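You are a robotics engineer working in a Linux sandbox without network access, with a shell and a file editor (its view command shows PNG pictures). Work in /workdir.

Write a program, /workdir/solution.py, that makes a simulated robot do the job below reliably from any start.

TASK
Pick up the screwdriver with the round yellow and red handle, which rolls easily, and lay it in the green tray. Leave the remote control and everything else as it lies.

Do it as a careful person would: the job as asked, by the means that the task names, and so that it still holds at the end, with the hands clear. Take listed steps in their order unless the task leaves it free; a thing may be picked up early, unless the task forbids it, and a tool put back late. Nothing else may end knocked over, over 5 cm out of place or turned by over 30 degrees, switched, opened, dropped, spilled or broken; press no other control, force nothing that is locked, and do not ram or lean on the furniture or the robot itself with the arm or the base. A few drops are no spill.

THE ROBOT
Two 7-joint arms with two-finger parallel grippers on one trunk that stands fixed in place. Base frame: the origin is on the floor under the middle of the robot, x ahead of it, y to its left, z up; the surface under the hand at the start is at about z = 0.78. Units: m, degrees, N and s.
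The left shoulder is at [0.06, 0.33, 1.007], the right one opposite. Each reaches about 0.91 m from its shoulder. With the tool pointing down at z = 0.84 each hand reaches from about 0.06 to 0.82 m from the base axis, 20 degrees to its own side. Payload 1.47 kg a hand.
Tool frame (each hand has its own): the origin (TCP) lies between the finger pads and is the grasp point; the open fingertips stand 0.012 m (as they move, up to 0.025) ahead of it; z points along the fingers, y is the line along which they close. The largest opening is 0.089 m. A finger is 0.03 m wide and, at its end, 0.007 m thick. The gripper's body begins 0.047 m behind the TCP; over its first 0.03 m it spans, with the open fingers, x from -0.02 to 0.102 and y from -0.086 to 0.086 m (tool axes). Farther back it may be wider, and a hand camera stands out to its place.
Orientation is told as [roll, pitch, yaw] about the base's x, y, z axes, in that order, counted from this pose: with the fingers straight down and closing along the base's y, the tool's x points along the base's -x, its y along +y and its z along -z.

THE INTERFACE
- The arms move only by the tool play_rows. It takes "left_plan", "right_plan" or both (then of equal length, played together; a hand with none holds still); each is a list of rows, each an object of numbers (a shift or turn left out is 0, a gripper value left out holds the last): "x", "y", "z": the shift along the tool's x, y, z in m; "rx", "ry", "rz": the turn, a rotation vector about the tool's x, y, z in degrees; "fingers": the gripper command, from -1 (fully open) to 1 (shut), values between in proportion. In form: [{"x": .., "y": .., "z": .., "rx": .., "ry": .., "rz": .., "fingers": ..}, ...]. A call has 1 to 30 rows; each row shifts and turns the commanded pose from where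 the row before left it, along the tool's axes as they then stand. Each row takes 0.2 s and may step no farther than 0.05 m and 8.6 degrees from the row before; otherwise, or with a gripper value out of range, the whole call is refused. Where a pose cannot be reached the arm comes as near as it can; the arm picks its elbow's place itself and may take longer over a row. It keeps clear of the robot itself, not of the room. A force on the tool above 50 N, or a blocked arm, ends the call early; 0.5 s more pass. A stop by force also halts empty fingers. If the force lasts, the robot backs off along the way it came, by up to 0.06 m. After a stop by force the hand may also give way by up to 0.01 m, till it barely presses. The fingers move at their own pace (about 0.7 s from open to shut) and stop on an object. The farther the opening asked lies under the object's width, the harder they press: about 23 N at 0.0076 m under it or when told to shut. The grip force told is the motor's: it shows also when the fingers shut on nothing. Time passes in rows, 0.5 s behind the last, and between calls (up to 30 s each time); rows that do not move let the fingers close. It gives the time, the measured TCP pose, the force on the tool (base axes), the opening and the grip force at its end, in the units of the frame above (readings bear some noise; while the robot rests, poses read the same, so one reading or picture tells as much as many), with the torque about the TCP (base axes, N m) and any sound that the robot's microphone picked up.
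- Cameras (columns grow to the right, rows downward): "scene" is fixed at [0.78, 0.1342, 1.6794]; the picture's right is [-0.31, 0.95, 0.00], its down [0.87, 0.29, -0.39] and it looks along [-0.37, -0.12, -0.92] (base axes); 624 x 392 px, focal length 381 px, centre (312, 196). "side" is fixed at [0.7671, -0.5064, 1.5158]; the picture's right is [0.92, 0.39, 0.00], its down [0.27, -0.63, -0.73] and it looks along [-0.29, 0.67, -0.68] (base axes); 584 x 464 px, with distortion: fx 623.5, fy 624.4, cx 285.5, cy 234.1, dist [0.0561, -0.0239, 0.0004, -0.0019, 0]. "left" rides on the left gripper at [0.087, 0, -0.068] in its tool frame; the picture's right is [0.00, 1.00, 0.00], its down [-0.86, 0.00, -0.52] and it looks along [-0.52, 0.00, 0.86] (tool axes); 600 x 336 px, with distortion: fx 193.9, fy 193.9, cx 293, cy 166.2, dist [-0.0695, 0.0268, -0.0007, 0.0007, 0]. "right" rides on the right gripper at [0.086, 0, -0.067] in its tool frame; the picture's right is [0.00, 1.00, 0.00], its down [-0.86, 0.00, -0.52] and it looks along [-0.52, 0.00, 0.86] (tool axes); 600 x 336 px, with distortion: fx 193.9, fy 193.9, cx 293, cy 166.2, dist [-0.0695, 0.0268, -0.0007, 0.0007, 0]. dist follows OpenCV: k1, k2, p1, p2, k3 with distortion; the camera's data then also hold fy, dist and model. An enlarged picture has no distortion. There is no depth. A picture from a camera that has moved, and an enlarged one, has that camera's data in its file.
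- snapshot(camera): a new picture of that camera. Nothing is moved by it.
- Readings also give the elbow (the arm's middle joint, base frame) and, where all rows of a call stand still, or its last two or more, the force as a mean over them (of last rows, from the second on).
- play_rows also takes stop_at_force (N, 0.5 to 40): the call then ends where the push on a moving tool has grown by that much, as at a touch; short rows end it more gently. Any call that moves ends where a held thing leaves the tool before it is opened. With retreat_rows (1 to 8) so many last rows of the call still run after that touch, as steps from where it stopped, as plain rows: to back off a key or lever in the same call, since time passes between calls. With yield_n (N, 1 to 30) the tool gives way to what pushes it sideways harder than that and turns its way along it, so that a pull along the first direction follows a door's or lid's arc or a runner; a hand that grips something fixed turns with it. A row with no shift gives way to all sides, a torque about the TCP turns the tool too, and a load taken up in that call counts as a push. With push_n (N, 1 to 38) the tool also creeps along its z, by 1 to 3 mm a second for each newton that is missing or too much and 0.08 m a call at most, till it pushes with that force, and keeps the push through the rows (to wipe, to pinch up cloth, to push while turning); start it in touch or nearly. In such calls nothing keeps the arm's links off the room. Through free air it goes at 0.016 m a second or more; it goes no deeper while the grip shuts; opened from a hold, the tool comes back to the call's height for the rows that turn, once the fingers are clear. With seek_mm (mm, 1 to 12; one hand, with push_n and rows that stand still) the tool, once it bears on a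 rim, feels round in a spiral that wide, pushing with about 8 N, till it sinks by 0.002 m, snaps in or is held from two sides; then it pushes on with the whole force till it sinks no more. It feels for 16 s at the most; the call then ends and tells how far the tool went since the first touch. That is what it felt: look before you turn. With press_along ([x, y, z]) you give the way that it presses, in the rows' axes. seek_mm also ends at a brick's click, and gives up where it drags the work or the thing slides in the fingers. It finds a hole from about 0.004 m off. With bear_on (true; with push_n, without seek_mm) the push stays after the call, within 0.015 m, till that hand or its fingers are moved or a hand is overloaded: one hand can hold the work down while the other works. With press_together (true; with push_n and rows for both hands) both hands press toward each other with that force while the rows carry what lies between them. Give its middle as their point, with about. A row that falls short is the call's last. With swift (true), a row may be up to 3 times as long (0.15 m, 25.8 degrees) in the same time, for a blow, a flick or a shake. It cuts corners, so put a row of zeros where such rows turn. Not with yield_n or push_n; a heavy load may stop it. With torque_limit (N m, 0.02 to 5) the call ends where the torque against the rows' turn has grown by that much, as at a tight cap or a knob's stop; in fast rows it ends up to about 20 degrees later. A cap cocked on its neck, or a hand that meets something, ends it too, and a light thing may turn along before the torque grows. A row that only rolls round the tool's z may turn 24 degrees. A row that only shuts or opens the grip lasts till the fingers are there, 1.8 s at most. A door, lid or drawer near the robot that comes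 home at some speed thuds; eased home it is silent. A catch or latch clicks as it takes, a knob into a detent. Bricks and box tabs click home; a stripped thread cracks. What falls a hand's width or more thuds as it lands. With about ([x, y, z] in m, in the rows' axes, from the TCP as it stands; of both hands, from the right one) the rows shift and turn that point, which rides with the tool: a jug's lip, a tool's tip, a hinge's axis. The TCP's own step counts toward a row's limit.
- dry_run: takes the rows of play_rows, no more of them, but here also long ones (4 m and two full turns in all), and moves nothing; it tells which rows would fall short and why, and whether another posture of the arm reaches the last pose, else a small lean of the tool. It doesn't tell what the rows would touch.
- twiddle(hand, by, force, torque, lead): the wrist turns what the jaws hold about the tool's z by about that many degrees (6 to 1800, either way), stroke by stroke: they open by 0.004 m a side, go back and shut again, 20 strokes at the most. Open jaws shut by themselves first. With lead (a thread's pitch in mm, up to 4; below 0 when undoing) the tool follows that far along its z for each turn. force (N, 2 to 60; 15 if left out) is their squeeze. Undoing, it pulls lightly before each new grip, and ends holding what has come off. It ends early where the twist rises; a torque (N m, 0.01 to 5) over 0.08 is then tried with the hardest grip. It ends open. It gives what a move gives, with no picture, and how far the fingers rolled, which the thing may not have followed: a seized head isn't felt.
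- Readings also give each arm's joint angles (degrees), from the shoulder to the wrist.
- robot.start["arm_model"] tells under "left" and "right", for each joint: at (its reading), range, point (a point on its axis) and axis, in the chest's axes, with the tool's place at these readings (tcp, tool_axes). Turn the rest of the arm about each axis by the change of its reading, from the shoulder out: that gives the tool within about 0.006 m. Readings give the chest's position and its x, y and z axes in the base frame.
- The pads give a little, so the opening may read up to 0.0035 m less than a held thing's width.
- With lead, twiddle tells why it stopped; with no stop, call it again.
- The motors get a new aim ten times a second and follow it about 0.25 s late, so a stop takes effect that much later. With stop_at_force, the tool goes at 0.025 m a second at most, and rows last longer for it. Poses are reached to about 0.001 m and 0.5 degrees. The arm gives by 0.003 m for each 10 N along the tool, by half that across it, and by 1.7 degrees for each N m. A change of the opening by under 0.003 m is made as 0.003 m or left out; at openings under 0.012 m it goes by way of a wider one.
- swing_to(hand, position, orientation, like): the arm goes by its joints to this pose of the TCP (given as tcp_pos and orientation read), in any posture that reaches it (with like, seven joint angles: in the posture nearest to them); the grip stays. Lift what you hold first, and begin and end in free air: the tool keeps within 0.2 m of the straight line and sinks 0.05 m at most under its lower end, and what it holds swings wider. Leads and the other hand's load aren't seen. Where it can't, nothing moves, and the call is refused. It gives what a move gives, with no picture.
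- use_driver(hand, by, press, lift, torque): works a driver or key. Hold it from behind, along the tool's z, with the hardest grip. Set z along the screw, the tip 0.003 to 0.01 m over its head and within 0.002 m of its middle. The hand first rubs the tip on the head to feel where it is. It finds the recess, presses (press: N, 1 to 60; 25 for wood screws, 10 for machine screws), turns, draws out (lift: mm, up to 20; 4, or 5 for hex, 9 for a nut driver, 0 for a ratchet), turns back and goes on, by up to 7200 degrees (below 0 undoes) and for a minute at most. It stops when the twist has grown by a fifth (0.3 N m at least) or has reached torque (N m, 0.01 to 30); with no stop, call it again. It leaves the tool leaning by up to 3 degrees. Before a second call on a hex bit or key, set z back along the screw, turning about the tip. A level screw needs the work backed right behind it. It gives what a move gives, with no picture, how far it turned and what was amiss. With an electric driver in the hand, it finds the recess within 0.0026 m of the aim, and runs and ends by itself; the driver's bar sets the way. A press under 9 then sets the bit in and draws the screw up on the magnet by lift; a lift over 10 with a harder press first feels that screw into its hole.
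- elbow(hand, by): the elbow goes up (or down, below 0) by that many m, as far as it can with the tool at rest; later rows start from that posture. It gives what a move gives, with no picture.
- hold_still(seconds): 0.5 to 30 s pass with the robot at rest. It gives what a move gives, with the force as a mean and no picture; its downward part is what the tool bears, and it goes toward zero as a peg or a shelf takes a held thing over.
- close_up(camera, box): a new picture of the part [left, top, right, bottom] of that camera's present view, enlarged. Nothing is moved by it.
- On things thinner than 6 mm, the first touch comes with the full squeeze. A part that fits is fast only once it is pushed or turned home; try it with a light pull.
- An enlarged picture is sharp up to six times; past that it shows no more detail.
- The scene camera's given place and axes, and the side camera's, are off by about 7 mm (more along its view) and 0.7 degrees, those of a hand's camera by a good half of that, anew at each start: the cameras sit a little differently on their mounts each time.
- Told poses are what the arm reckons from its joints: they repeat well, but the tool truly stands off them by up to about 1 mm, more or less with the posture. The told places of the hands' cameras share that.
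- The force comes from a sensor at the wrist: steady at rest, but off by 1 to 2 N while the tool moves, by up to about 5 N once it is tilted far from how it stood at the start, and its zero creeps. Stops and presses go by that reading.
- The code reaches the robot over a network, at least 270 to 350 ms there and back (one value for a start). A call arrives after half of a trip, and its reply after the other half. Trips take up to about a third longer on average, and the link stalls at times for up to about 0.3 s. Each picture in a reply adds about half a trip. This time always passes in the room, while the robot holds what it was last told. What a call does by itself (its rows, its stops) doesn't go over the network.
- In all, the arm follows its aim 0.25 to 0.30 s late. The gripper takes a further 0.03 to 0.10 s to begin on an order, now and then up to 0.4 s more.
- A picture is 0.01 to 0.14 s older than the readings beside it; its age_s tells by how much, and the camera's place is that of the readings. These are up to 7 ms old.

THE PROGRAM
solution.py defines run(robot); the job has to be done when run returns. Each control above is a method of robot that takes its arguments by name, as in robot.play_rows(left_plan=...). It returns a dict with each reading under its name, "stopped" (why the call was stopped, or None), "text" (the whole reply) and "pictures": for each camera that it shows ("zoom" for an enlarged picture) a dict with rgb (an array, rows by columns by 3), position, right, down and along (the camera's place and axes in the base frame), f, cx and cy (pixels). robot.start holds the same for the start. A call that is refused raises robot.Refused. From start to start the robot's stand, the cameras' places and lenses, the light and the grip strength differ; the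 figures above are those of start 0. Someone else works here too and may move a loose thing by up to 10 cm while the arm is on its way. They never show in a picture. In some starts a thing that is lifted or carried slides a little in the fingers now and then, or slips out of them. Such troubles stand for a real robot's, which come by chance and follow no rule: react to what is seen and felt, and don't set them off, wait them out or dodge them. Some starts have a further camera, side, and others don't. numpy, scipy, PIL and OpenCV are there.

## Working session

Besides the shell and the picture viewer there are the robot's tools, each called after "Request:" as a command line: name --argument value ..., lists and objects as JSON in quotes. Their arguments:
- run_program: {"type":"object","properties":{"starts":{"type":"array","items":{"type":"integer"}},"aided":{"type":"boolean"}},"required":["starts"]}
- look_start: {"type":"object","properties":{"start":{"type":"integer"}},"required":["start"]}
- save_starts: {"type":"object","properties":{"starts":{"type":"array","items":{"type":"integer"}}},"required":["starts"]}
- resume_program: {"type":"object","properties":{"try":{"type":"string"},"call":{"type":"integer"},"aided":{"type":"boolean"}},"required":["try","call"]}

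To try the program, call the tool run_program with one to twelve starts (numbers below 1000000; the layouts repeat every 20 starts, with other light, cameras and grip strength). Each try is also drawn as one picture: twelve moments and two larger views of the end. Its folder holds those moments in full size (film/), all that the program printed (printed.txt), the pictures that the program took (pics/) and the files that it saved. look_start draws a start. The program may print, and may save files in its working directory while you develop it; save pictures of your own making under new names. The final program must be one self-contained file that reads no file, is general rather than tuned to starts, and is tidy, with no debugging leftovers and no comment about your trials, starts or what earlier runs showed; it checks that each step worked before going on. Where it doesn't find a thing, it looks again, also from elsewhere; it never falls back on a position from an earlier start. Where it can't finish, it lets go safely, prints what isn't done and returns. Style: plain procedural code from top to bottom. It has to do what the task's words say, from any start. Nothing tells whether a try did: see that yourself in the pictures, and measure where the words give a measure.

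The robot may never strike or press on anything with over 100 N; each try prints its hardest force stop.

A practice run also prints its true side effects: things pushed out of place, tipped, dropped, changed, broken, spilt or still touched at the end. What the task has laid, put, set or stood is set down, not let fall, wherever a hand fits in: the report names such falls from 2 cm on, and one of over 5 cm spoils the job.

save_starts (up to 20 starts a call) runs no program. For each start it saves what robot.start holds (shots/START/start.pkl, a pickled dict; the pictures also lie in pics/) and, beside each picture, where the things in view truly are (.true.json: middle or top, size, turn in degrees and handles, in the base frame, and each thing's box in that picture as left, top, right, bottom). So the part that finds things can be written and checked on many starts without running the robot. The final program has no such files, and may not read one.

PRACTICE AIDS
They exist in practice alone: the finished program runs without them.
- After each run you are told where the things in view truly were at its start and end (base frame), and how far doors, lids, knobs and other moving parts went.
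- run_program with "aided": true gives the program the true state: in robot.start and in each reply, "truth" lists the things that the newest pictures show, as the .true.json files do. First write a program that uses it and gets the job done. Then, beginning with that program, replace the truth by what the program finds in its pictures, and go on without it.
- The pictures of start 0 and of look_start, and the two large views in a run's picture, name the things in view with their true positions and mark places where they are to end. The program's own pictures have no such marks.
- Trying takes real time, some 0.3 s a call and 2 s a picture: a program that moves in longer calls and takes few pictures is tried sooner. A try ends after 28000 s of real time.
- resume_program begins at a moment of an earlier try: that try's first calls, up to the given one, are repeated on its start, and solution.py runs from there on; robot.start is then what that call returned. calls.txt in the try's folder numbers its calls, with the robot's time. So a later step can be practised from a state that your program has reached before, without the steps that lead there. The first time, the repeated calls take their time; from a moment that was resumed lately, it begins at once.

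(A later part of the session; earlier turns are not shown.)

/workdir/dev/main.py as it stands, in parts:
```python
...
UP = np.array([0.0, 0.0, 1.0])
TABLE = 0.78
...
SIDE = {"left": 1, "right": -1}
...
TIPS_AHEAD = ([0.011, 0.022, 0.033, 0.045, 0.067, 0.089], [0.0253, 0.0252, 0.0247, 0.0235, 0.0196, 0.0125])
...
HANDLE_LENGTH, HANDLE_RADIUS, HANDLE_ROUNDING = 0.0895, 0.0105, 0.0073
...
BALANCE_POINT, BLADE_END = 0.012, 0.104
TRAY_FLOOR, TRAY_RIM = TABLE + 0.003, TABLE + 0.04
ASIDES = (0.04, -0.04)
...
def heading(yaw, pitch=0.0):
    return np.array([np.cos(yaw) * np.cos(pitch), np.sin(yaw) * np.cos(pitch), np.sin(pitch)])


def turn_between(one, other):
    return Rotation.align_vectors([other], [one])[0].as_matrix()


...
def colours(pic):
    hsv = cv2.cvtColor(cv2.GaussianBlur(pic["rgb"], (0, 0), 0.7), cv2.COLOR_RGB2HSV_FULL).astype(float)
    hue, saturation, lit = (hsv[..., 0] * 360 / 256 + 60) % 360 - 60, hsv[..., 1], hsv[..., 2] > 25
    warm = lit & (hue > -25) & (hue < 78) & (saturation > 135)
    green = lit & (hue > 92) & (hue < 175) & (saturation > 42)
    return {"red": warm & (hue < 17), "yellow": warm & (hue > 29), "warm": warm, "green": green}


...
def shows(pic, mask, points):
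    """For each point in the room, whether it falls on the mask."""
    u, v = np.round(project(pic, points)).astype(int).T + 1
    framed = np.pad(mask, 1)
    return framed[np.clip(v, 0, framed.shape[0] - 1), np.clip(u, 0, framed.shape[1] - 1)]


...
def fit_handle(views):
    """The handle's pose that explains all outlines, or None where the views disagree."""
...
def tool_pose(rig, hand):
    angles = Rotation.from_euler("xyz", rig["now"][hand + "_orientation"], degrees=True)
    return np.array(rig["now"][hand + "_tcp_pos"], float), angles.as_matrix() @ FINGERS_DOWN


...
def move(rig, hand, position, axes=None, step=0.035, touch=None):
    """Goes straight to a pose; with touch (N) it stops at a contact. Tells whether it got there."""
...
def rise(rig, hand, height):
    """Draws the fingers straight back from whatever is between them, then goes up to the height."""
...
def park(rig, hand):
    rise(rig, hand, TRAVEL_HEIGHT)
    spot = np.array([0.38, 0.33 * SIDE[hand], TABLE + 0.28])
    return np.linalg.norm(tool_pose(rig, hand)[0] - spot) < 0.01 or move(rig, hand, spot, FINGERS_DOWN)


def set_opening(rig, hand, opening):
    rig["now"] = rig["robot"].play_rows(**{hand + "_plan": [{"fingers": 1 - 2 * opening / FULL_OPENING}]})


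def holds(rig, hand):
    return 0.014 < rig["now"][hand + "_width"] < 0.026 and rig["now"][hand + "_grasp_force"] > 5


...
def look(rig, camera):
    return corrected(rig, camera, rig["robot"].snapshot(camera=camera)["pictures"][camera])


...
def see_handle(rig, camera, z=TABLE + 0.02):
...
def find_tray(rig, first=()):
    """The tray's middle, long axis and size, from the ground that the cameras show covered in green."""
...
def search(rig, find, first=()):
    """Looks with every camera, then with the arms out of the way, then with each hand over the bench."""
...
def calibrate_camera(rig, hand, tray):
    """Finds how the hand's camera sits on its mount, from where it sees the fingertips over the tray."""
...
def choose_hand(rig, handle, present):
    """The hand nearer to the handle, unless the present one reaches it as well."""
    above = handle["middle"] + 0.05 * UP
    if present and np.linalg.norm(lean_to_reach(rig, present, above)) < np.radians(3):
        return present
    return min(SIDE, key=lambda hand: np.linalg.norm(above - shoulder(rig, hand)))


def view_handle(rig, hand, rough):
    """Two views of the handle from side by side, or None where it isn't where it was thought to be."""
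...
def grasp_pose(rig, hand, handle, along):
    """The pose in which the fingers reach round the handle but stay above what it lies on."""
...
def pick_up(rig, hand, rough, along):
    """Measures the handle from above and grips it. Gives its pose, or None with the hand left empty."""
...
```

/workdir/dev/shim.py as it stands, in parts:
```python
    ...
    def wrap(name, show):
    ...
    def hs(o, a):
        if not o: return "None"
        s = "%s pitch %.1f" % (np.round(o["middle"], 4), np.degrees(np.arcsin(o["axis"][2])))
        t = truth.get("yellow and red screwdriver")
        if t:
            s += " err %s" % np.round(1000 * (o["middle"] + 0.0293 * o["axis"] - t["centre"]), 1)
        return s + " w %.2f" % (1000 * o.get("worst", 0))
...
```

```bash
cd /workdir && cat dev/main.py
```

```text
"""Picks up the yellow and red screwdriver and lays it in the green tray."""
import cv2
import numpy as np
from scipy.optimize import least_squares
from scipy.spatial.transform import Rotation

UP = np.array([0.0, 0.0, 1.0])
TABLE = 0.78

# The arms: which side each is on, and the wrist's place relative to the TCP and the shoulder.
SIDE = {"left": 1, "right": -1}
FINGERS_DOWN = np.diag([-1.0, 1.0, -1.0])
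WRIST_BEHIND, WRIST_ASIDE, WRIST_REACH = 0.247, 0.076, 0.642

# The fingers: their size, and how far their tips stand ahead of the TCP at each opening.
FULL_OPENING, FINGER_WIDTH, FINGER_THICKNESS = 0.089, 0.031, 0.007
TIPS_AHEAD = ([0.011, 0.022, 0.033, 0.045, 0.067, 0.089], [0.0253, 0.0252, 0.0247, 0.0235, 0.0196, 0.0125])

# The screwdriver, measured from the handle's middle toward the blade, and the tray.
HANDLE_LENGTH, HANDLE_RADIUS, HANDLE_ROUNDING = 0.0895, 0.0105, 0.0073
HANDLE_PROFILE = ([-0.037, -0.025, -0.008, 0.005, 0.030, 0.036], [0.0098, 0.0102, 0.0104, 0.0100, 0.0097, 0.0106])
BALANCE_POINT, BLADE_END = 0.012, 0.104
TRAY_FLOOR, TRAY_RIM = TABLE + 0.003, TABLE + 0.04

ASIDES = (0.04, -0.04)
GRASP_OPENING = 0.038
TIP_CLEARANCE = 0.0035
VIEW_HEIGHT = TABLE + 0.11
TRAVEL_HEIGHT = TABLE + 0.18


# ---------------------------------------------------------------- geometry

def unit(vector):
    return vector / np.linalg.norm(vector, axis=-1, keepdims=True)


def turn(rotation_vector):
    return Rotation.from_rotvec(rotation_vector).as_matrix()


def heading(yaw, pitch=0.0):
    return np.array([np.cos(yaw) * np.cos(pitch), np.sin(yaw) * np.cos(pitch), np.sin(pitch)])


def turn_between(one, other):
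    return Rotation.align_vectors([other], [one])[0].as_matrix()


def camera_axes(pic):
    return np.array([pic["right"], pic["down"], pic["along"]])


def lens(pic):
    matrix = np.array([[pic["f"], 0, pic["cx"] - 0.5], [0, pic.get("fy", pic["f"]), pic["cy"] - 0.5], [0, 0, 1]])
    return matrix, np.array(pic.get("dist", np.zeros(5)), float)


def rays(pic, pixels):
    flat = cv2.undistortPoints(np.array(pixels, float).reshape(-1, 1, 2), *lens(pic)).reshape(-1, 2)
    return unit(np.c_[flat, np.ones(len(flat))] @ camera_axes(pic))


def on_level(pic, pixels, z):
    way = rays(pic, pixels)
    return pic["position"] + way * (z - pic["position"][2]) / np.minimum(way[:, 2:], -1e-3)


def project(pic, points):
    local = (np.reshape(points, (-1, 3)) - pic["position"]) @ camera_axes(pic).T
    x, y = (local[:, :2] / np.maximum(local[:, 2:], 1e-3)).T
    matrix, (k1, k2, p1, p2, k3) = lens(pic)
    r2 = np.minimum(x * x + y * y, 4.0)
    gain = 1 + r2 * (k1 + r2 * (k2 + r2 * k3))
    bent = np.c_[x * gain + 2 * p1 * x * y + p2 * (r2 + 2 * x * x), y * gain + 2 * p2 * x * y + p1 * (r2 + 2 * y * y)]
    return bent * matrix.diagonal()[:2] + matrix[:2, 2]


# ---------------------------------------------------------------- reading pictures

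def colours(pic):
    hsv = cv2.cvtColor(cv2.GaussianBlur(pic["rgb"], (0, 0), 0.7), cv2.COLOR_RGB2HSV_FULL).astype(float)
    hue, saturation, lit = (hsv[..., 0] * 360 / 256 + 60) % 360 - 60, hsv[..., 1], hsv[..., 2] > 25
    warm = lit & (hue > -25) & (hue < 78) & (saturation > 135)
    green = lit & (hue > 92) & (hue < 175) & (saturation > 42)
    return {"red": warm & (hue < 17), "yellow": warm & (hue > 29), "warm": warm, "green": green}


def blobs(mask, least):
    """The mask's connected parts of at least so many pixels, largest first."""
    _, labels, stats, _ = cv2.connectedComponentsWithStats(mask.astype(np.uint8))
    return [labels == i for i in np.argsort(-stats[1:, 4]) + 1 if stats[i, 4] >= least]


def grow(mask, by):
    return cv2.dilate(mask.astype(np.uint8), np.ones((2 * by + 1, 2 * by + 1), np.uint8)) > 0


def pixels_of(mask):
    return np.argwhere(mask)[:, ::-1]


def shows(pic, mask, points):
    """For each point in the room, whether it falls on the mask."""
    u, v = np.round(project(pic, points)).astype(int).T + 1
    framed = np.pad(mask, 1)
    return framed[np.clip(v, 0, framed.shape[0] - 1), np.clip(u, 0, framed.shape[1] - 1)]


def sharp_outline(pic, mask):
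    """Points on the mask's outline, each moved across it to where the warm colour fades fastest."""
    ring = max(cv2.findContours(mask.astype(np.uint8), cv2.RETR_EXTERNAL, cv2.CHAIN_APPROX_NONE)[0], key=len)[:, 0]
    outward = unit((np.roll(ring, -4, 0) - np.roll(ring, 4, 0))[:, ::-1] * [-1, 1] + 1e-6)
    steps = np.arange(-2.5, 4.6, 0.25)
    spots = (ring[:, None] + steps[:, None] * outward[:, None]).astype(np.float32)
    warmth = cv2.GaussianBlur(pic["rgb"][..., 0].astype(np.float32) - pic["rgb"][..., 2], (0, 0), 0.7)
    across = cv2.remap(warmth, spots[..., 0], spots[..., 1], cv2.INTER_CUBIC)
    points = ring + steps[2:-2][(across[:, :-4] - across[:, 4:]).argmax(1)][:, None] * outward
    in_frame = ((ring > 4) & (ring < np.array(mask.shape[::-1]) - 5)).all(1)
    return points[in_frame][::max(1, len(ring) // 150)]


def spot_handle(pic, z):
    """The red and the yellow patch that together look most like the handle lying at height z."""
    found = colours(pic)
    least = (0.008 * pic["f"] / (pic["position"][2] - z)) ** 2
    bodies = blobs(found["yellow"], least)
    best, best_misfit = None, 0.6
    for cap in blobs(found["red"], least):
        beside = grow(cap, 3)
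        for body in (body for body in bodies if (body & beside).any()):
            back, front = (on_level(pic, pixels_of(part), z) for part in (cap, body))
            axis = unit(front.mean(0) - back.mean(0))
            sizes = [np.ptp(np.percentile(part @ way, [2, 98]))
                     for way in (axis, np.cross(UP, axis)) for part in (back, front)]
            ratios = np.log(np.maximum(sizes, 1e-4) / [0.038, 0.048, 0.02, 0.02])
            misfit = np.abs(ratios - ratios.mean()).max() + 0.7 * abs(ratios.mean())
            if misfit < best_misfit:
                mask = cap | body | (found["warm"] & beside & grow(body, 3))
                best, best_misfit = (np.vstack([back, front]).mean(0), axis, mask), misfit
    if best is None:
        return None
    middle, axis, mask = best
    outline = sharp_outline(pic, mask)
    if len(outline) < 20:
        return None
    spots = on_level(pic, outline, z) - middle
    off_shaft = (spots @ axis < 0.02) | (np.abs(spots @ np.cross(UP, axis)) > 0.0065)
    return {"middle": middle, "axis": axis, "eye": pic["position"], "rays": rays(pic, outline[off_shaft])}


def outline_gaps(view, middle, axis):
    """By how much each ray of a view's outline misses the surface of a handle in this pose."""
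    way, eye = view["rays"], view["eye"] - middle
    slant, core = way @ axis, HANDLE_LENGTH / 2 - HANDLE_ROUNDING
    nearest = np.clip((eye @ axis - slant * (way @ eye)) / np.maximum(1 - slant ** 2, 1e-3), -core, core)
    depths = (nearest * slant - way @ eye)[:, None] + np.linspace(-0.005, 0.005, 11)
    points = eye + depths[..., None] * way[:, None]
    along = points @ axis
    radial = np.linalg.norm(points - along[..., None] * axis, axis=-1)
    past_end, past_side = np.abs(along) - core, radial - np.interp(along, *HANDLE_PROFILE) + HANDLE_ROUNDING
    gaps = np.hypot(past_end.clip(0), past_side.clip(0)) + np.maximum(past_end, past_side).clip(None, 0)
    return (gaps.min(1) - HANDLE_ROUNDING) * np.linalg.norm(view["eye"] - view["middle"]) / np.linalg.norm(eye)


def fit_handle(views):
    """The handle's pose that explains all outlines, or None where the views disagree."""
    def gaps(x):
        return [outline_gaps(view, x[:3], heading(*x[3:])) for view in views]

    x = np.r_[views[-1]["middle"], np.arctan2(views[-1]["axis"][1], views[-1]["axis"][0]), 0.0]
    for loss, scale in (("soft_l1", 0.002), ("cauchy", 0.0005)):
        x = least_squares(lambda x: np.concatenate(gaps(x)), x, loss=loss, f_scale=scale,
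                          x_scale=[0.01, 0.01, 0.01, 0.2, 0.2], max_nfev=40).x
    worst = max(np.percentile(np.abs(gap), 75) for gap in gaps(x))
    if worst > 0.0009 or x[2] < TABLE + HANDLE_RADIUS - 0.004:
        return None
    return {"middle": x[:3], "axis": heading(*x[3:]), "worst": worst}


def fingertip_pixel(pic, expected):
    """The middle of a dark fingertip's upper edge in front of the green tray, near the expected pixel."""
    mm = pic["f"] / 115
    rgb = cv2.GaussianBlur(pic["rgb"].astype(np.float32), (0, 0), 0.6)
    green = rgb[..., 1] - (rgb[..., 0] + rgb[..., 2]) / 2
    tip = expected
    for half, level in ((16 * mm, 0.25), (4 * mm, 0.5)):
        left, top = np.maximum(tip - half, 0).astype(int)
        patch = green[top:int(tip[1] + half), left:int(tip[0] + half)]
        ground, dark = np.median(patch[:5]), np.percentile(patch, 4)
        fine = cv2.resize(patch, None, fx=4, fy=4, interpolation=cv2.INTER_LINEAR)
        fingers = [blob for blob in blobs(fine < dark + level * (ground - dark), (4 * 3 * mm) ** 2) if not blob[0].any()]
        if ground - dark < 12 or not fingers:
            return None
        edge = np.argmax(fingers[0].sum(1) > 4 * 2.5 * mm)
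        column = pixels_of(fingers[0][:edge + int(4 * 0.6 * mm)])[:, 0].mean()
        tip = np.array([left + (column + 0.5) / 4 - 0.5, top + edge / 4 - 0.5])
    return tip


# ---------------------------------------------------------------- moving

def tool_pose(rig, hand):
    angles = Rotation.from_euler("xyz", rig["now"][hand + "_orientation"], degrees=True)
    return np.array(rig["now"][hand + "_tcp_pos"], float), angles.as_matrix() @ FINGERS_DOWN


def shoulder(rig, hand):
    start = rig["robot"].start
    return start["chest position"] + np.array(start["arm_model"][hand]["point"][0]) @ np.array(start["chest axes"])


def pointing_down(yaw):
    return turn(yaw * UP) @ FINGERS_DOWN


def tool_yaw(hand, axes):
    """The tool's yaw, counted the way round in which this hand's wrist has room to turn."""
    yaw = np.arctan2(-axes[0, 1], axes[1, 1])
    return SIDE[hand] * ((SIDE[hand] * yaw + np.pi / 3) % (2 * np.pi) - np.pi / 3)


def lean_to_reach(rig, hand, position):
    """The least outward lean of the tool with which the arm reaches there, as a rotation vector."""
    way = position - shoulder(rig, hand)
    out = unit(way * [1, 1, 0])
    for angle in np.radians(np.arange(0, 35, 0.5)):
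        wrist = (way + WRIST_BEHIND * (np.cos(angle) * UP - np.sin(angle) * out)
                 - WRIST_ASIDE * (np.cos(angle) * out + np.sin(angle) * UP))
        if np.linalg.norm(wrist) <= WRIST_REACH:
            break
    return angle * np.cross(out, UP)


def move(rig, hand, position, axes=None, step=0.035, touch=None):
    """Goes straight to a pose; with touch (N) it stops at a contact. Tells whether it got there."""
    here, present = tool_pose(rig, hand)
    ends = [present, present if axes is None else axes]
    yaws = np.array([tool_yaw(hand, end) for end in ends])
    leans = np.array([Rotation.from_matrix(end @ pointing_down(yaw).T).as_rotvec() for end, yaw in zip(ends, yaws)])
    swing = np.degrees(np.ptp(yaws) + np.linalg.norm(leans[1] - leans[0]))
    count = int(max(np.linalg.norm(position - here) / step, swing / 7)) + 1
    rows = []
    for share in np.linspace(0, 1, count + 1)[1:]:
        following = turn([1 - share, share] @ leans) @ pointing_down([1 - share, share] @ yaws)
        shift = present.T @ (position - here) / count
        rotation = Rotation.from_matrix(present.T @ following).as_rotvec(degrees=True)
        rows.append(dict(zip(("x", "y", "z", "rx", "ry", "rz"), np.r_[shift, rotation].tolist())))
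        present = following
    options = {"stop_at_force": touch} if touch else {}
    for first in range(0, count, 30):
        rig["now"] = rig["robot"].play_rows(**{hand + "_plan": rows[first:first + 30]}, **options)
        if rig["now"]["stopped"]:
            return False
    return np.linalg.norm(tool_pose(rig, hand)[0] - position) < 0.005


def reach(rig, hand, position, axes):
    return move(rig, hand, position, turn(lean_to_reach(rig, hand, position)) @ axes)


def rise(rig, hand, height):
    """Draws the fingers straight back from whatever is between them, then goes up to the height."""
    here, axes = tool_pose(rig, hand)
    if here[2] < VIEW_HEIGHT - 0.02:
        move(rig, hand, here - 0.035 * axes[:, 2], step=0.01)
    if here[2] < height - 0.005:
        reach(rig, hand, np.r_[tool_pose(rig, hand)[0][:2], height], pointing_down(tool_yaw(hand, axes)))


def park(rig, hand):
    rise(rig, hand, TRAVEL_HEIGHT)
    spot = np.array([0.38, 0.33 * SIDE[hand], TABLE + 0.28])
    return np.linalg.norm(tool_pose(rig, hand)[0] - spot) < 0.01 or move(rig, hand, spot, FINGERS_DOWN)


def set_opening(rig, hand, opening):
    rig["now"] = rig["robot"].play_rows(**{hand + "_plan": [{"fingers": 1 - 2 * opening / FULL_OPENING}]})


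def holds(rig, hand):
    return 0.014 < rig["now"][hand + "_width"] < 0.026 and rig["now"][hand + "_grasp_force"] > 5


# ---------------------------------------------------------------- looking

def corrected(rig, camera, pic):
    return dict(pic, position=pic["position"] + rig["camera_shift"].get(camera, np.zeros(3)) @ camera_axes(pic))


def look(rig, camera):
    return corrected(rig, camera, rig["robot"].snapshot(camera=camera)["pictures"][camera])


def look_closer(rig, camera, pic, points, margin):
    """An enlarged picture of the points and what lies within the margin (m) round them."""
    pixels = project(pic, points)
    border = margin * pic["f"] / np.linalg.norm(np.mean(points, 0) - pic["position"])
    size = np.array(pic["rgb"].shape[1::-1])
    corner = np.clip(pixels.min(0) - border, 0, size - 20)
    box = np.r_[corner, np.clip(pixels.max(0) + border, corner + 20, size)]
    return corrected(rig, camera, rig["robot"].close_up(camera=camera, box=box.astype(int).tolist())["pictures"]["zoom"])


def cameras(rig, first):
    return sorted(rig["robot"].start["pictures"], key=lambda camera: (camera not in first, camera in SIDE))


def see_handle(rig, camera, z=TABLE + 0.02):
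    pic = look(rig, camera)
    rough = spot_handle(pic, z)
    if rough is None:
        return None
    ends = rough["middle"] + np.outer([-0.5, 0.5], rough["axis"]) * HANDLE_LENGTH
    return spot_handle(look_closer(rig, camera, pic, ends, 0.025), z)


def find_handle(rig, first=()):
    for camera in cameras(rig, first):
        handle = see_handle(rig, camera)
        if handle:
            return handle
    return None


def find_tray(rig, first=()):
    """The tray's middle, long axis and size, from the ground that the cameras show covered in green."""
    cell = 0.004
    x, y = np.meshgrid(np.arange(0.1, 1.0, cell), np.arange(-0.6, 0.6, cell))
    covered, tray = np.zeros(x.shape, bool), None
    for camera in cameras(rig, first):
        pic = look(rig, camera)
        green = colours(pic)["green"]
        levels = [shows(pic, green, np.stack([x, y, np.full_like(x, z)], -1)) for z in (TRAY_FLOOR, TRAY_RIM)]
        covered |= grow(~grow(~np.all(levels, 0).reshape(x.shape), 2), 2)
        for patch in blobs(covered, 0.012 / cell ** 2)[:1]:
            middle, size, angle = cv2.minAreaRect(np.c_[x[patch], y[patch]].astype(np.float32))
            axis = heading(np.radians(angle + 90 * (size[1] > size[0])))
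            tray = {"middle": np.r_[middle, TRAY_FLOOR], "axis": axis, "length": max(size), "width": min(size)}
            if patch.sum() * cell ** 2 > 0.042:
                return tray
    return tray if tray and tray["length"] > 0.19 and tray["width"] > 0.1 else None


def search(rig, find, first=()):
    """Looks with every camera, then with the arms out of the way, then with each hand over the bench."""
    found = find(rig, first)
    if not found:
        for hand in SIDE:
            park(rig, hand)
        found = find(rig)
    for hand in SIDE:
        for x, y in ((0.42, 0.05), (0.58, 0.08), (0.6, 0.3)):
            if not found:
                reach(rig, hand, np.array([x, y * SIDE[hand], TRAVEL_HEIGHT + 0.04]), pointing_down(SIDE[hand] * np.pi / 2))
                found = find(rig, [hand])
                if found or y > 0.2:
                    park(rig, hand)
    return found


def calibrate_camera(rig, hand, tray):
    """Finds how the hand's camera sits on its mount, from where it sees the fingertips over the tray."""
    set_opening(rig, hand, 0.062)
    axes = across_to(hand, tray["axis"])
    tray = reach(rig, hand, np.r_[tray["middle"][:2], TRAVEL_HEIGHT], axes) and find_tray(rig, [hand])
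    if not tray or not reach(rig, hand, np.r_[(tray["middle"] + 0.03 * axes[:, 0])[:2], TRAY_RIM + 0.04], axes):
        return False
    tcp, axes = tool_pose(rig, hand)
    opening = rig["now"][hand + "_width"]
    ahead = np.interp(opening, *TIPS_AHEAD) - 0.0014
    tips = tcp + np.array([[FINGER_WIDTH / 2, side * (opening / 2 + 0.0047), ahead] for side in (-1, 1)]) @ axes.T
    pic = look_closer(rig, hand, look(rig, hand), tips, 0.022)
    pixels = [fingertip_pixel(pic, expected) for expected in project(pic, tips)]
    if any(pixel is None for pixel in pixels):
        return False
    across = np.array([np.eye(3) - np.outer(way, way) for way in rays(pic, pixels)])
    eye = np.linalg.solve(across.sum(0), across[0] @ tips[0] + across[1] @ tips[1])
    if np.linalg.norm(across[0] @ (eye - tips[0])) > 0.0006 or np.linalg.norm(eye - pic["position"]) > 0.016:
        return False
    rig["camera_shift"][hand] = camera_axes(pic) @ (eye - pic["position"])
    return True


# ---------------------------------------------------------------- the job's steps

def across_to(hand, axis, near=None):
    """Tool axes with the fingers down and closing across the axis, at the yaw nearest to the one given."""
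    near = SIDE[hand] * np.radians(105) if near is None else near
    yaw = near + (np.arctan2(axis[1], axis[0]) - near + np.pi / 2) % np.pi - np.pi / 2
    return pointing_down(yaw)


def choose_hand(rig, handle, present):
    """The hand nearer to the handle, unless the present one reaches it as well."""
    above = handle["middle"] + 0.05 * UP
    if present and np.linalg.norm(lean_to_reach(rig, present, above)) < np.radians(3):
        return present
    return min(SIDE, key=lambda hand: np.linalg.norm(above - shoulder(rig, hand)))


def view_handle(rig, hand, rough):
    """Two views of the handle from side by side, or None where it isn't where it was thought to be."""
    axes = across_to(hand, rough["axis"])
    inward = axes[:, 1] * np.sign(axes[:, 1] @ (shoulder(rig, hand) - rough["middle"]))
    views = []
    for aside in ASIDES:
        spot = np.r_[(rough["middle"] - 0.04 * axes[:, 0] + aside * inward)[:2], VIEW_HEIGHT]
        view = reach(rig, hand, spot, axes) and see_handle(rig, hand)
        if not view or np.linalg.norm(view["middle"] - rough["middle"]) > 0.035:
            return None
        views.append(view)
        rough = view
    return views


def grasp_pose(rig, hand, handle, along):
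    """The pose in which the fingers reach round the handle but stay above what it lies on."""
    axis = handle["axis"]
    point = handle["middle"] + along * axis
    level = across_to(hand, axis, tool_yaw(hand, tool_pose(rig, hand)[1]))
    aligned = turn_between(unit(axis * [1, 1, 0]), axis) @ level
    tilt = Rotation.from_matrix(aligned @ level.T).as_rotvec()
    lean = lean_to_reach(rig, hand, point + 0.05 * UP)
    if lean.any():
        tilt += unit(lean) * max(0.0, np.linalg.norm(lean) - tilt @ unit(lean))
    axes = turn(tilt) @ level
    down = axes.T @ aligned[:, 2]
    corner = abs(down[0]) * FINGER_WIDTH / 2 + abs(down[1]) * (GRASP_OPENING / 2 + FINGER_THICKNESS)
    past_axis = max((HANDLE_RADIUS - TIP_CLEARANCE - corner) / down[2], 0.0025)
    return point + (past_axis - max(TIPS_AHEAD[1])) * axes[:, 2], axes


def pick_up(rig, hand, rough, along):
    """Measures the handle from above and grips it. Gives its pose, or None with the hand left empty."""
    set_opening(rig, hand, GRASP_OPENING)
    views = view_handle(rig, hand, rough)
    handle = views and fit_handle(views)
    if not handle:
        return None
    position, axes = grasp_pose(rig, hand, handle, along)
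    view = move(rig, hand, position - 0.032 * axes[:, 2], axes, step=0.02) and see_handle(rig, hand, handle["middle"][2])
    first, handle = handle, view and fit_handle(views + [view])
    if not handle or np.linalg.norm(handle["middle"] - first["middle"]) > 0.003:
        return None
    position, axes = grasp_pose(rig, hand, handle, along)
    if not (move(rig, hand, position - 0.007 * axes[:, 2], axes, step=0.004, touch=2.5)
            and move(rig, hand, position - 0.002 * axes[:, 2], axes, step=0.0015, touch=2.5)
            and move(rig, hand, position, axes, step=0.001, touch=2.5)):
        return None
    pic = look(rig, hand)
    spine = handle["middle"] + np.outer(np.linspace(-0.04, 0.04, 20), handle["axis"])
    if shows(pic, colours(pic)["warm"], spine).mean() < 0.7:
        return None
    set_opening(rig, hand, 0.0)
    if not holds(rig, hand):
        set_opening(rig, hand, GRASP_OPENING)
        return None
    return handle


def set_down(rig, hand, position):
    """Lowers the held screwdriver till it lies on something at about the position's height, and lets go."""
    move(rig, hand, position + 0.01 * UP, step=0.005, touch=3)
    if holds(rig, hand):
        move(rig, hand, position - 0.005 * UP, step=0.002, touch=4)
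    laid = holds(rig, hand) and tool_pose(rig, hand)[0][2] < position[2] + 0.018
    return laid


def lay_in_tray(rig, hand, handle, tray):
    """Lifts the gripped screwdriver just over the tray's rim and lowers it. Tells whether it lies there."""
    tcp, axes = tool_pose(rig, hand)
    centre = axes.T @ (handle["middle"] + (BLADE_END - HANDLE_LENGTH / 2) / 2 * handle["axis"] - tcp)
    lying = axes.T @ handle["axis"]
    height = max(TRAY_RIM + HANDLE_RADIUS + 0.012, handle["middle"][2] + 0.025)
    if not move(rig, hand, tcp - (height - handle["middle"][2]) * axes[:, 2], step=0.012):
        return False
    for _ in range(4):
        direction = axes @ lying
        axes = turn_between(direction, tray["axis"] * np.sign(tray["axis"] @ direction)) @ axes
        position = tray["middle"] + HANDLE_RADIUS * UP - axes @ centre
        above = position + (height - TRAY_FLOOR - HANDLE_RADIUS) * UP
        if not (holds(rig, hand) and move(rig, hand, above, axes, step=0.025) and holds(rig, hand)):
            return False
        aimed, tray = tray, find_tray(rig, SIDE)
        if not tray:
            return False
        if np.linalg.norm(tray["middle"] - aimed["middle"]) < 0.025 and abs(tray["axis"] @ aimed["axis"]) > 0.9:
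            return set_down(rig, hand, position)
    return False


def lies_in_tray(handle, tray):
    ends = handle["middle"] + np.outer([-HANDLE_LENGTH / 2, BLADE_END], handle["axis"]) - tray["middle"]
    return (np.abs(ends @ tray["axis"]).max() < tray["length"] / 2
            and np.abs(ends @ np.cross(UP, tray["axis"])).max() < tray["width"] / 2)


def run(robot):
    rig = {"robot": robot, "now": robot.start, "camera_shift": {}}
    hand, laid = None, False
    for _ in range(8):
        handle = search(rig, find_handle, [hand])
        tray = handle and search(rig, find_tray)
        if not tray:
            print("Not done: the", "tray" if handle else "screwdriver", "was not found.")
            break
        if laid and lies_in_tray(handle, tray):
            park(rig, hand)
            print("The screwdriver lies in the tray.")
            return
        laid = False
        hand = choose_hand(rig, handle, hand)
        park(rig, "left" if hand == "right" else "right")
        ready = hand in rig["camera_shift"] or calibrate_camera(rig, hand, tray)
        rise(rig, hand, VIEW_HEIGHT + 0.02)
        handle = ready and pick_up(rig, hand, handle, BALANCE_POINT)
        if handle:
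            laid = lay_in_tray(rig, hand, handle, tray)
            set_opening(rig, hand, GRASP_OPENING)
        rise(rig, hand, TRAVEL_HEIGHT)
```

```bash
cd /workdir && cat dev/shim.py && ls runs dev
```

```text
# ---- development wrapper
import pickle, time, traceback
_run = run
def run(robot):
    log = [("start", {}, robot.start)]
    truth = {}
    def note(r):
        for t in r.get("truth", []):
            if "size" in t and "centre" in t and "cell" not in t["name"]:
                old = truth.get(t["name"])
                if old and (np.abs(np.subtract(old["centre"], t["centre"])).max() > 0.0025 or abs(old["yaw"] - t["yaw"]) > 1 or abs(old["tilt"] - t["tilt"]) > 1):
                    if "screwdriver" not in t["name"] or not state["held"]:
                        print("  T", t["name"][-11:], t["centre"], t["yaw"], t["tilt"])
                truth[t["name"]] = t
    state = {"held": False}
    note(robot.start)
    class Shim:
        start = robot.start
        Refused = robot.Refused
        def __getattr__(self, name):
            def call(**kw):
                r = getattr(robot, name)(**kw)
                log.append((name, kw, r))
                if "left_width" in r:
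                    state["held"] = any(r[h + "_grasp_force"] > 5 and r[h + "_width"] > 0.005 for h in SIDE)
                    if r["stopped"] and "changed by as much" not in r["stopped"]: print("  stop", len(log) - 1, r["stopped"][:150])
                    for l in r["text"].split("\n"):
                        if "sound" in l or "heard" in l: print("  ", len(log) - 1, l[:100])
                note(r)
                return r
            return call
    g = globals()
    def wrap(name, show):
        f = g[name]
        def w(*a, **k):
            out = f(*a, **k)
            log.append(("fn:" + name, {}, {"out": out if not isinstance(out, list) else None}))
            s = show(out, a)
            if s: print(name, s)
            return out
        g[name] = w
    def hs(o, a):
        if not o: return "None"
        s = "%s pitch %.1f" % (np.round(o["middle"], 4), np.degrees(np.arcsin(o["axis"][2])))
        t = truth.get("yellow and red screwdriver")
        if t:
            s += " err %s" % np.round(1000 * (o["middle"] + 0.0293 * o["axis"] - t["centre"]), 1)
        return s + " w %.2f" % (1000 * o.get("worst", 0))
    saved = dict(g)
    wrap("fit_handle", hs)
    wrap("find_handle", lambda o, a: None if o else "None")
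    wrap("view_handle", lambda o, a: None if o else "None")
    wrap("find_tray", lambda o, a: "None" if not o else "%s %.2f %.2f" % (np.round(o["middle"][:2], 3), o["length"], o["width"]))
    wrap("calibrate_camera", lambda o, a: "%s %s" % (a[1], np.round(1000 * a[0]["camera_shift"].get(a[1], np.nan), 1)))
    wrap("pick_up", lambda o, a: "%s z %s w %s" % (bool(o), a[0]["now"][a[1] + "_tcp_pos"][2], a[0]["now"][a[1] + "_width"]))
    wrap("lay_in_tray", lambda o, a: "%s %s w %s" % (o, a[0]["now"][a[1] + "_tcp_pos"], a[0]["now"][a[1] + "_width"]))
    try:
        _run(Shim())
    finally:
        g.update(saved)
        pickle.dump(log, open("log.pkl", "wb"))
dev:
aided1.py
col.py
common.py
exp.py
fing.py
m0.png
m12.png
m18.png
m6.png
main.py
mont.py
shim.py
show.py
summ.py
t1.py
t2.py
t3.py
t4.py
t5.py
t6.py
t7.py
t8.py
v.png
vis.py
vis_t.py

runs:
002_start0
003_start1
003_start2
003_start3
004_start4
004_start5
004_start6
004_start7
004_start8
004_start9
005_start10
005_start11
005_start12
005_start13
005_start14
005_start15
005_start16
005_start23
```

```bash
cd /workdir && cp dev/main.py dev/main_v1.py && ls runs/005_start10 runs/005_start10/film && cat dev/show.py && cat runs/005_start10/printed.txt && ls start0/pics
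```

```text
runs/005_start10:
calls.txt
film
film.png
log.pkl
pics
printed.txt
solution.py

runs/005_start10/film:
00_0s.png
01_1s.png
02_9s.png
03_20s.png
04_25s.png
05_37s.png
06_42s.png
07_55s.png
08_60s.png
09_68s.png
10_74s.png
11_81s.png
import pickle, sys, numpy as np, cv2
def pics(run):
    out=[]
    for name,kw,r in pickle.load(open(run+'/log.pkl','rb')):
        if name=='start': continue
        for c,p in r.get('pictures',{}).items(): out.append((name,p,r))
    return out
def sheet(ims,cols,fn,w=600,h=340):
    ims=list(ims); rows=(len(ims)+cols-1)//cols
    c=np.zeros((rows*h,cols*w,3),np.uint8)
    for i,(t,im) in enumerate(ims):
        s=min(w/im.shape[1],h/im.shape[0]); im=cv2.resize(im,None,fx=s,fy=s,interpolation=cv2.INTER_AREA)[:h,:w,::-1].copy()
        cv2.putText(im,t,(4,14),0,0.5,(255,255,255),1)
        y,x=i//cols*h,i%cols*w; c[y:y+im.shape[0],x:x+im.shape[1]]=im
    cv2.imwrite(fn,c)
if __name__=='__main__':
    sheet([(n,p['rgb']) for n,p,r in pics(sys.argv[1])],3,'dev/v.png',500,280)
find_tray [ 0.406 -0.054] 0.26 0.20
find_tray [ 0.418 -0.054] 0.25 0.20
calibrate_camera right [ 0.9 -2.3 -1.5]
fit_handle [ 0.6957 -0.0206  0.8085] pitch -0.3 err [0.1 0.7 0.4] w 0.43
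fit_handle [ 0.6956 -0.0206  0.8085] pitch -0.3 err [0.1 0.7 0.4] w 0.44
pick_up True z 0.8267 w 0.0207
find_tray [ 0.418 -0.058] 0.25 0.20
lay_in_tray True [0.4061, -0.0717, 0.8166] w 0.0207
find_tray [ 0.408 -0.054] 0.26 0.20
The screwdriver lies in the tray.
TOUCH [0.6702, -0.0696, 0.8052] [0.0, -0.3, 0.1] [0.0, 0.1, -75.1]
000_left.json
000_left.png
000_right.json
000_right.png
000_scene.json
000_scene.png
000_side.json
000_side.png
```

View /workdir/start0/pics/000_scene.png

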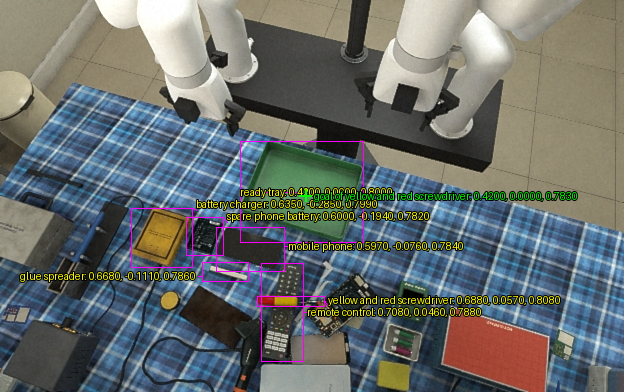

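View /workdir/start0/pics/000_side.png

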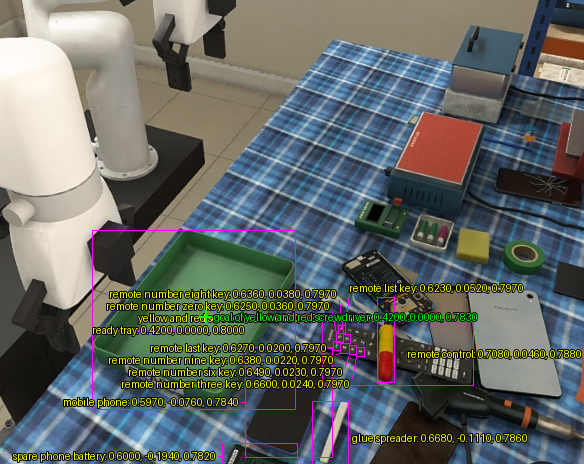

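```bash
cd /workdir && cat > dev/t9.py <<'E'
import pickle, glob, sys, numpy as np
sys.path.insert(0,'dev')
import main as m
for run in sorted(sum((glob.glob(a) for a in sys.argv[1:]),[])):
    log=pickle.load(open(run+'/log.pkl','rb'))
    last=None; out=[]; t0=None; tr=None
    for i,(n,kw,r) in enumerate(log):
        for t in r.get('truth',[]):
            if 'screwdriver' in t['name'] and 'centre' in t and 'goal' not in t['name']: tr=t
        if 'left_width' in r:
            for h in m.SIDE:
                if r[h+'_grasp_force']>5 and r[h+'_width']>0.005:
                    rig={'now':r}
                    p,A=m.tool_pose(rig,h)
                    if t0 is None:
                        t0=1
                        cs=np.array([p+A@[sx*0.0155,sy*0.017,0.0252] for sx in(-1,1) for sy in (-1,1)])
                        out.append('%s low %.1f mid %.1f lean %.1f'%(h[0],1000*(cs[:,2].min()-0.797),1000*(0.8076-cs[:,2].mean()),np.degrees(np.arccos(-A[2,2]))))
                    if 'truth' in r and tr: out.append(str(np.round(1000*A.T@(np.array(tr['centre'])-p)).astype(int))+'%.0f'%tr['tilt'])
    print(run[5:],' '.join(out))
E
python3 dev/t9.py 'runs/004*' 'runs/005*'; cat runs/005_start10/calls.txt | cut -c1-150 | tail -22
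```

```text
004_start4 
004_start5 r low 4.0 mid 6.5 lean 0.2 [18  0 18]0 [18  1 19]0 [17  0 19]0 [17  0 18]0 [18  1 19]0
004_start6 l low 1.9 mid 8.5 lean 0.6 [-16   0  16]0 [-16   0  17]0 [-17   0  17]1 [-17   0  17]0 [-17   0  16]0
004_start7 r low 4.8 mid 5.7 lean 0.3 [17  0 19]0 [17  0 20]0 [16  0 19]0 [17 -1 19]1 [16 -1 20]1
004_start8 r low 3.5 mid 6.8 lean 1.1 [17  0 18]0 [17  0 18]0 [18  0 18]1 [17  0 18]1 [17  0 18]1
004_start9 l low 5.6 mid 4.6 lean 1.2 [-19   1  20]0 [-19   1  20]0 [-19   1  20]1 [-19   1  20]1 [-19   1  20]1
005_start10 r low 4.5 mid 6.1 lean 0.0 [16  0 19]0 [16  0 19]0 [16  0 21]1 [16  0 21]1 [16  0 21]1
005_start11 r low 3.9 mid 6.7 lean 0.1 [16  0 18]0 [15  0 18]0 [16  0 19]0 [15  1 18]0 [15  0 19]0
005_start12 r low 4.2 mid 6.2 lean 0.7 [18  0 18]0 [18  0 18]0 [18 -1 19]1 [18 -1 19]1 [18  0 19]1
005_start13 r low 5.2 mid 5.2 lean 0.5 [18  0 20]0 [18  0 20]0 [17  0 21]1 [17  0 22]1 [17  0 22]1
005_start14 r low 1.7 mid 8.8 lean 0.3 [17  1 16]0 [17  1 16]0 [17  0 16]1 [17  0 17]1 [17  1 17]1
005_start15 r low 3.6 mid 6.8 lean 0.7 [17  0 18]0 [17  0 18]0 [17  0 18]1 [17  1 18]1 [16  0 18]1
005_start16 r low 5.2 mid 5.3 lean 0.4 [16  0 19]0 [17  0 20]0 [16  0 20]0 [17  0 20]0 [17 -1 20]0
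005_start23 l low 3.0 mid 7.3 lean 1.1 [-18   0  17]0 [-18   0  18]0 [-18   0  17]1 [-18   0  18]1 [-18  -1  18]0
40 43.9 s play_rows
41 44.3 s snapshot
42 45.9 s play_rows
43 47.4 s play_rows
44 50.9 s play_rows
45 51.3 s snapshot
46 51.9 s snapshot
47 54.6 s play_rows
48 56.7 s play_rows
49 58.0 s play_rows
50 59.8 s play_rows
51 61.4 s play_rows
52 61.9 s snapshot
53 62.5 s close_up
54 63.0 s snapshot
55 66.7 s play_rows
56 68.2 s play_rows
57 71.8 s play_rows
58 74.4 s play_rows
59 77.2 s play_rows
60 78.7 s hold_still
61 80.4 s play_rows
```

```bash
cd /workdir && python3 - <<'E'
s=open('dev/main.py').read()
s=s.replace('''ASIDES = (0.04, -0.04)
GRASP_OPENING = 0.038
TIP_CLEARANCE = 0.0035
VIEW_HEIGHT = TABLE + 0.11
TRAVEL_HEIGHT = TABLE + 0.18
''','''# The way of working. The tips stay this far above the handle's underside, and so off any keys beneath it.
TIP_CLEARANCE = 0.0035
GRASP_OPENING = 0.038
GRASP_POINTS = (0.012, -0.012, 0.03)
VIEW_HEIGHT, TRAVEL_HEIGHT = TABLE + 0.11, TABLE + 0.18
ATTEMPTS = 12
''')
s=s.replace("BALANCE_POINT, BLADE_END = 0.012, 0.104\n","BLADE_END = 0.104\n")
s=s.replace("for aside in ASIDES:","for aside in (0.04, -0.04):")
s=s.replace('''    if worst > 0.0009 or''','''    if worst > 0.0011 or''')
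s=s.replace('''heading(*x[3:]), "worst": worst}''','''heading(*x[3:])}''')
i=s.index("def pick_up(")
s=s[:i]+'''def pick_up(rig, hand, rough):
    """Measures the handle from above and grips it. Gives its pose, or None with the hand left empty."""
    set_opening(rig, hand, GRASP_OPENING)
    views = view_handle(rig, hand, rough)
    handle = views and fit_handle(views)
    if not handle:
        return None
    along = GRASP_POINTS[rig["blocked"] % len(GRASP_POINTS)]
    position, axes = grasp_pose(rig, hand, handle, along)
    view = move(rig, hand, position - 0.032 * axes[:, 2], axes, step=0.02) and see_handle(rig, hand, handle["middle"][2])
    first, handle = handle, view and fit_handle(views + [view])
    if not handle or np.linalg.norm(handle["middle"] - first["middle"]) > 0.003:
        return None
    position, axes = grasp_pose(rig, hand, handle, along)
    for short, step in ((0.007, 0.004), (0.002, 0.0015), (0.0, 0.001)):
        if not move(rig, hand, position - short * axes[:, 2], axes, step=step, touch=2.5):
            rig["blocked"] += 1
            return None
    pic = look(rig, hand)
    spine = handle["middle"] + np.outer(np.linspace(-0.04, 0.04, 20), handle["axis"])
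    if shows(pic, colours(pic)["warm"], spine).mean() < 0.7:
        return None
    set_opening(rig, hand, 0.0)
    if not holds(rig, hand):
        set_opening(rig, hand, GRASP_OPENING)
        return None
    return handle


def lower(rig, hand, height):
    """Lowers the held screwdriver till it bears on something. Tells whether the TCP came to about that height."""
    position = np.r_[tool_pose(rig, hand)[0][:2], height]
    move(rig, hand, position + 0.01 * UP, step=0.005, touch=3)
    if holds(rig, hand):
        move(rig, hand, position - 0.005 * UP, step=0.002, touch=4)
    return holds(rig, hand) and tool_pose(rig, hand)[0][2] < height + 0.018


def lay_in_tray(rig, hand, handle, tray):
    """Carries the gripped screwdriver just over the tray's rim and lowers it. Tells whether it is down in there."""
    tcp, axes = tool_pose(rig, hand)
    centre = axes.T @ (handle["middle"] + (BLADE_END - HANDLE_LENGTH / 2) / 2 * handle["axis"] - tcp)
    lying = axes.T @ handle["axis"]
    height = max(TRAY_RIM + HANDLE_RADIUS + 0.012, handle["middle"][2] + 0.025)
    for _ in range(5):
        tcp, axes = tool_pose(rig, hand)
        lift = height - (tcp + axes @ centre)[2]
        if lift > 0.005 and holds(rig, hand):
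            move(rig, hand, tcp - lift * axes[:, 2], step=0.012)
        direction = axes @ lying
        axes = turn_between(direction, tray["axis"] * np.sign(tray["axis"] @ direction)) @ axes
        above = np.r_[tray["middle"][:2], height] - axes @ centre
        arrived = holds(rig, hand) and move(rig, hand, above, axes, step=0.025)
        if not holds(rig, hand):
            return False
        aimed, tray = tray, find_tray(rig, SIDE) or tray
        unmoved = np.linalg.norm(tray["middle"] - aimed["middle"]) < 0.025 and abs(tray["axis"] @ aimed["axis"]) > 0.9
        if arrived and unmoved and lower(rig, hand, above[2] - height + TRAY_FLOOR + HANDLE_RADIUS):
            return True
        if not arrived:
            height += 0.02
    return False


def let_go(rig, hand, resting):
    """Opens the fingers, first lowering what they hold unless it rests already, and draws the hand back."""
    if holds(rig, hand) and not resting:
        lower(rig, hand, TRAY_FLOOR + max(TIPS_AHEAD[1]) + TIP_CLEARANCE)
    set_opening(rig, hand, GRASP_OPENING)
    rise(rig, hand, TRAVEL_HEIGHT)


def lies_in_tray(handle, tray):
    ends = handle["middle"] + np.outer([-HANDLE_LENGTH / 2, BLADE_END], handle["axis"]) - tray["middle"]
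    return (np.abs(ends @ tray["axis"]).max() < tray["length"] / 2
            and np.abs(ends @ np.cross(UP, tray["axis"])).max() < tray["width"] / 2)


def do_job(rig):
    """Looks, picks up and lays down till the screwdriver is seen in the tray. Gives what isn't done, if anything."""
    hand, laid, tries_in_tray = None, False, 0
    for attempts_left in range(ATTEMPTS, -1, -1):
        handle = search(rig, find_handle, [hand])
        if not handle:
            return "the screwdriver was not found"
        tray = search(rig, find_tray, [hand])
        if not tray:
            return "the tray was not found"
        if lies_in_tray(handle, tray):
            if laid or tries_in_tray == 2 or not attempts_left:
                return None
            tries_in_tray += 1
        if not attempts_left:
            return "the screwdriver could not be brought into the tray"
        hand = choose_hand(rig, handle, hand)
        park(rig, "left" if hand == "right" else "right")
        ready = hand in rig["camera_shift"] or calibrate_camera(rig, hand, tray)
        rise(rig, hand, VIEW_HEIGHT + 0.02)
        gripped = ready and pick_up(rig, hand, handle)
        laid = gripped and lay_in_tray(rig, hand, gripped, tray)
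        let_go(rig, hand, laid)


def run(robot):
    rig = {"robot": robot, "now": robot.start, "camera_shift": {}, "blocked": 0}
    try:
        undone = do_job(rig)
    except robot.Refused as refusal:
        undone = f"the robot refused a step ({refusal})"
    for hand in SIDE:
        if holds(rig, hand):
            let_go(rig, hand, False)
        park(rig, hand)
    print(f"Not done: {undone}." if undone else "The screwdriver lies in the tray.")
'''
open('dev/main.py','w').write(s)
sh=open('dev/shim.py').read()
sh=sh.replace('''return s + " w %.2f" % (1000 * o.get("worst", 0))''','return s')
sh=sh.replace('''    wrap("fit_handle", hs)''','''    wrap("fit_handle", lambda o, a: hs(o, a) if not o or len(a[0]) > 2 else None)''')
sh=sh.replace('''"None" if not o else "%s %.2f %.2f" % (np.round(o["middle"][:2], 3), o["length"], o["width"]))''','''"None" if not o else None)''')
open('dev/shim.py','w').write(sh)
E
cat dev/main.py dev/shim.py > solution.py && python3 -c "import solution"
```

```text
(no output)
```

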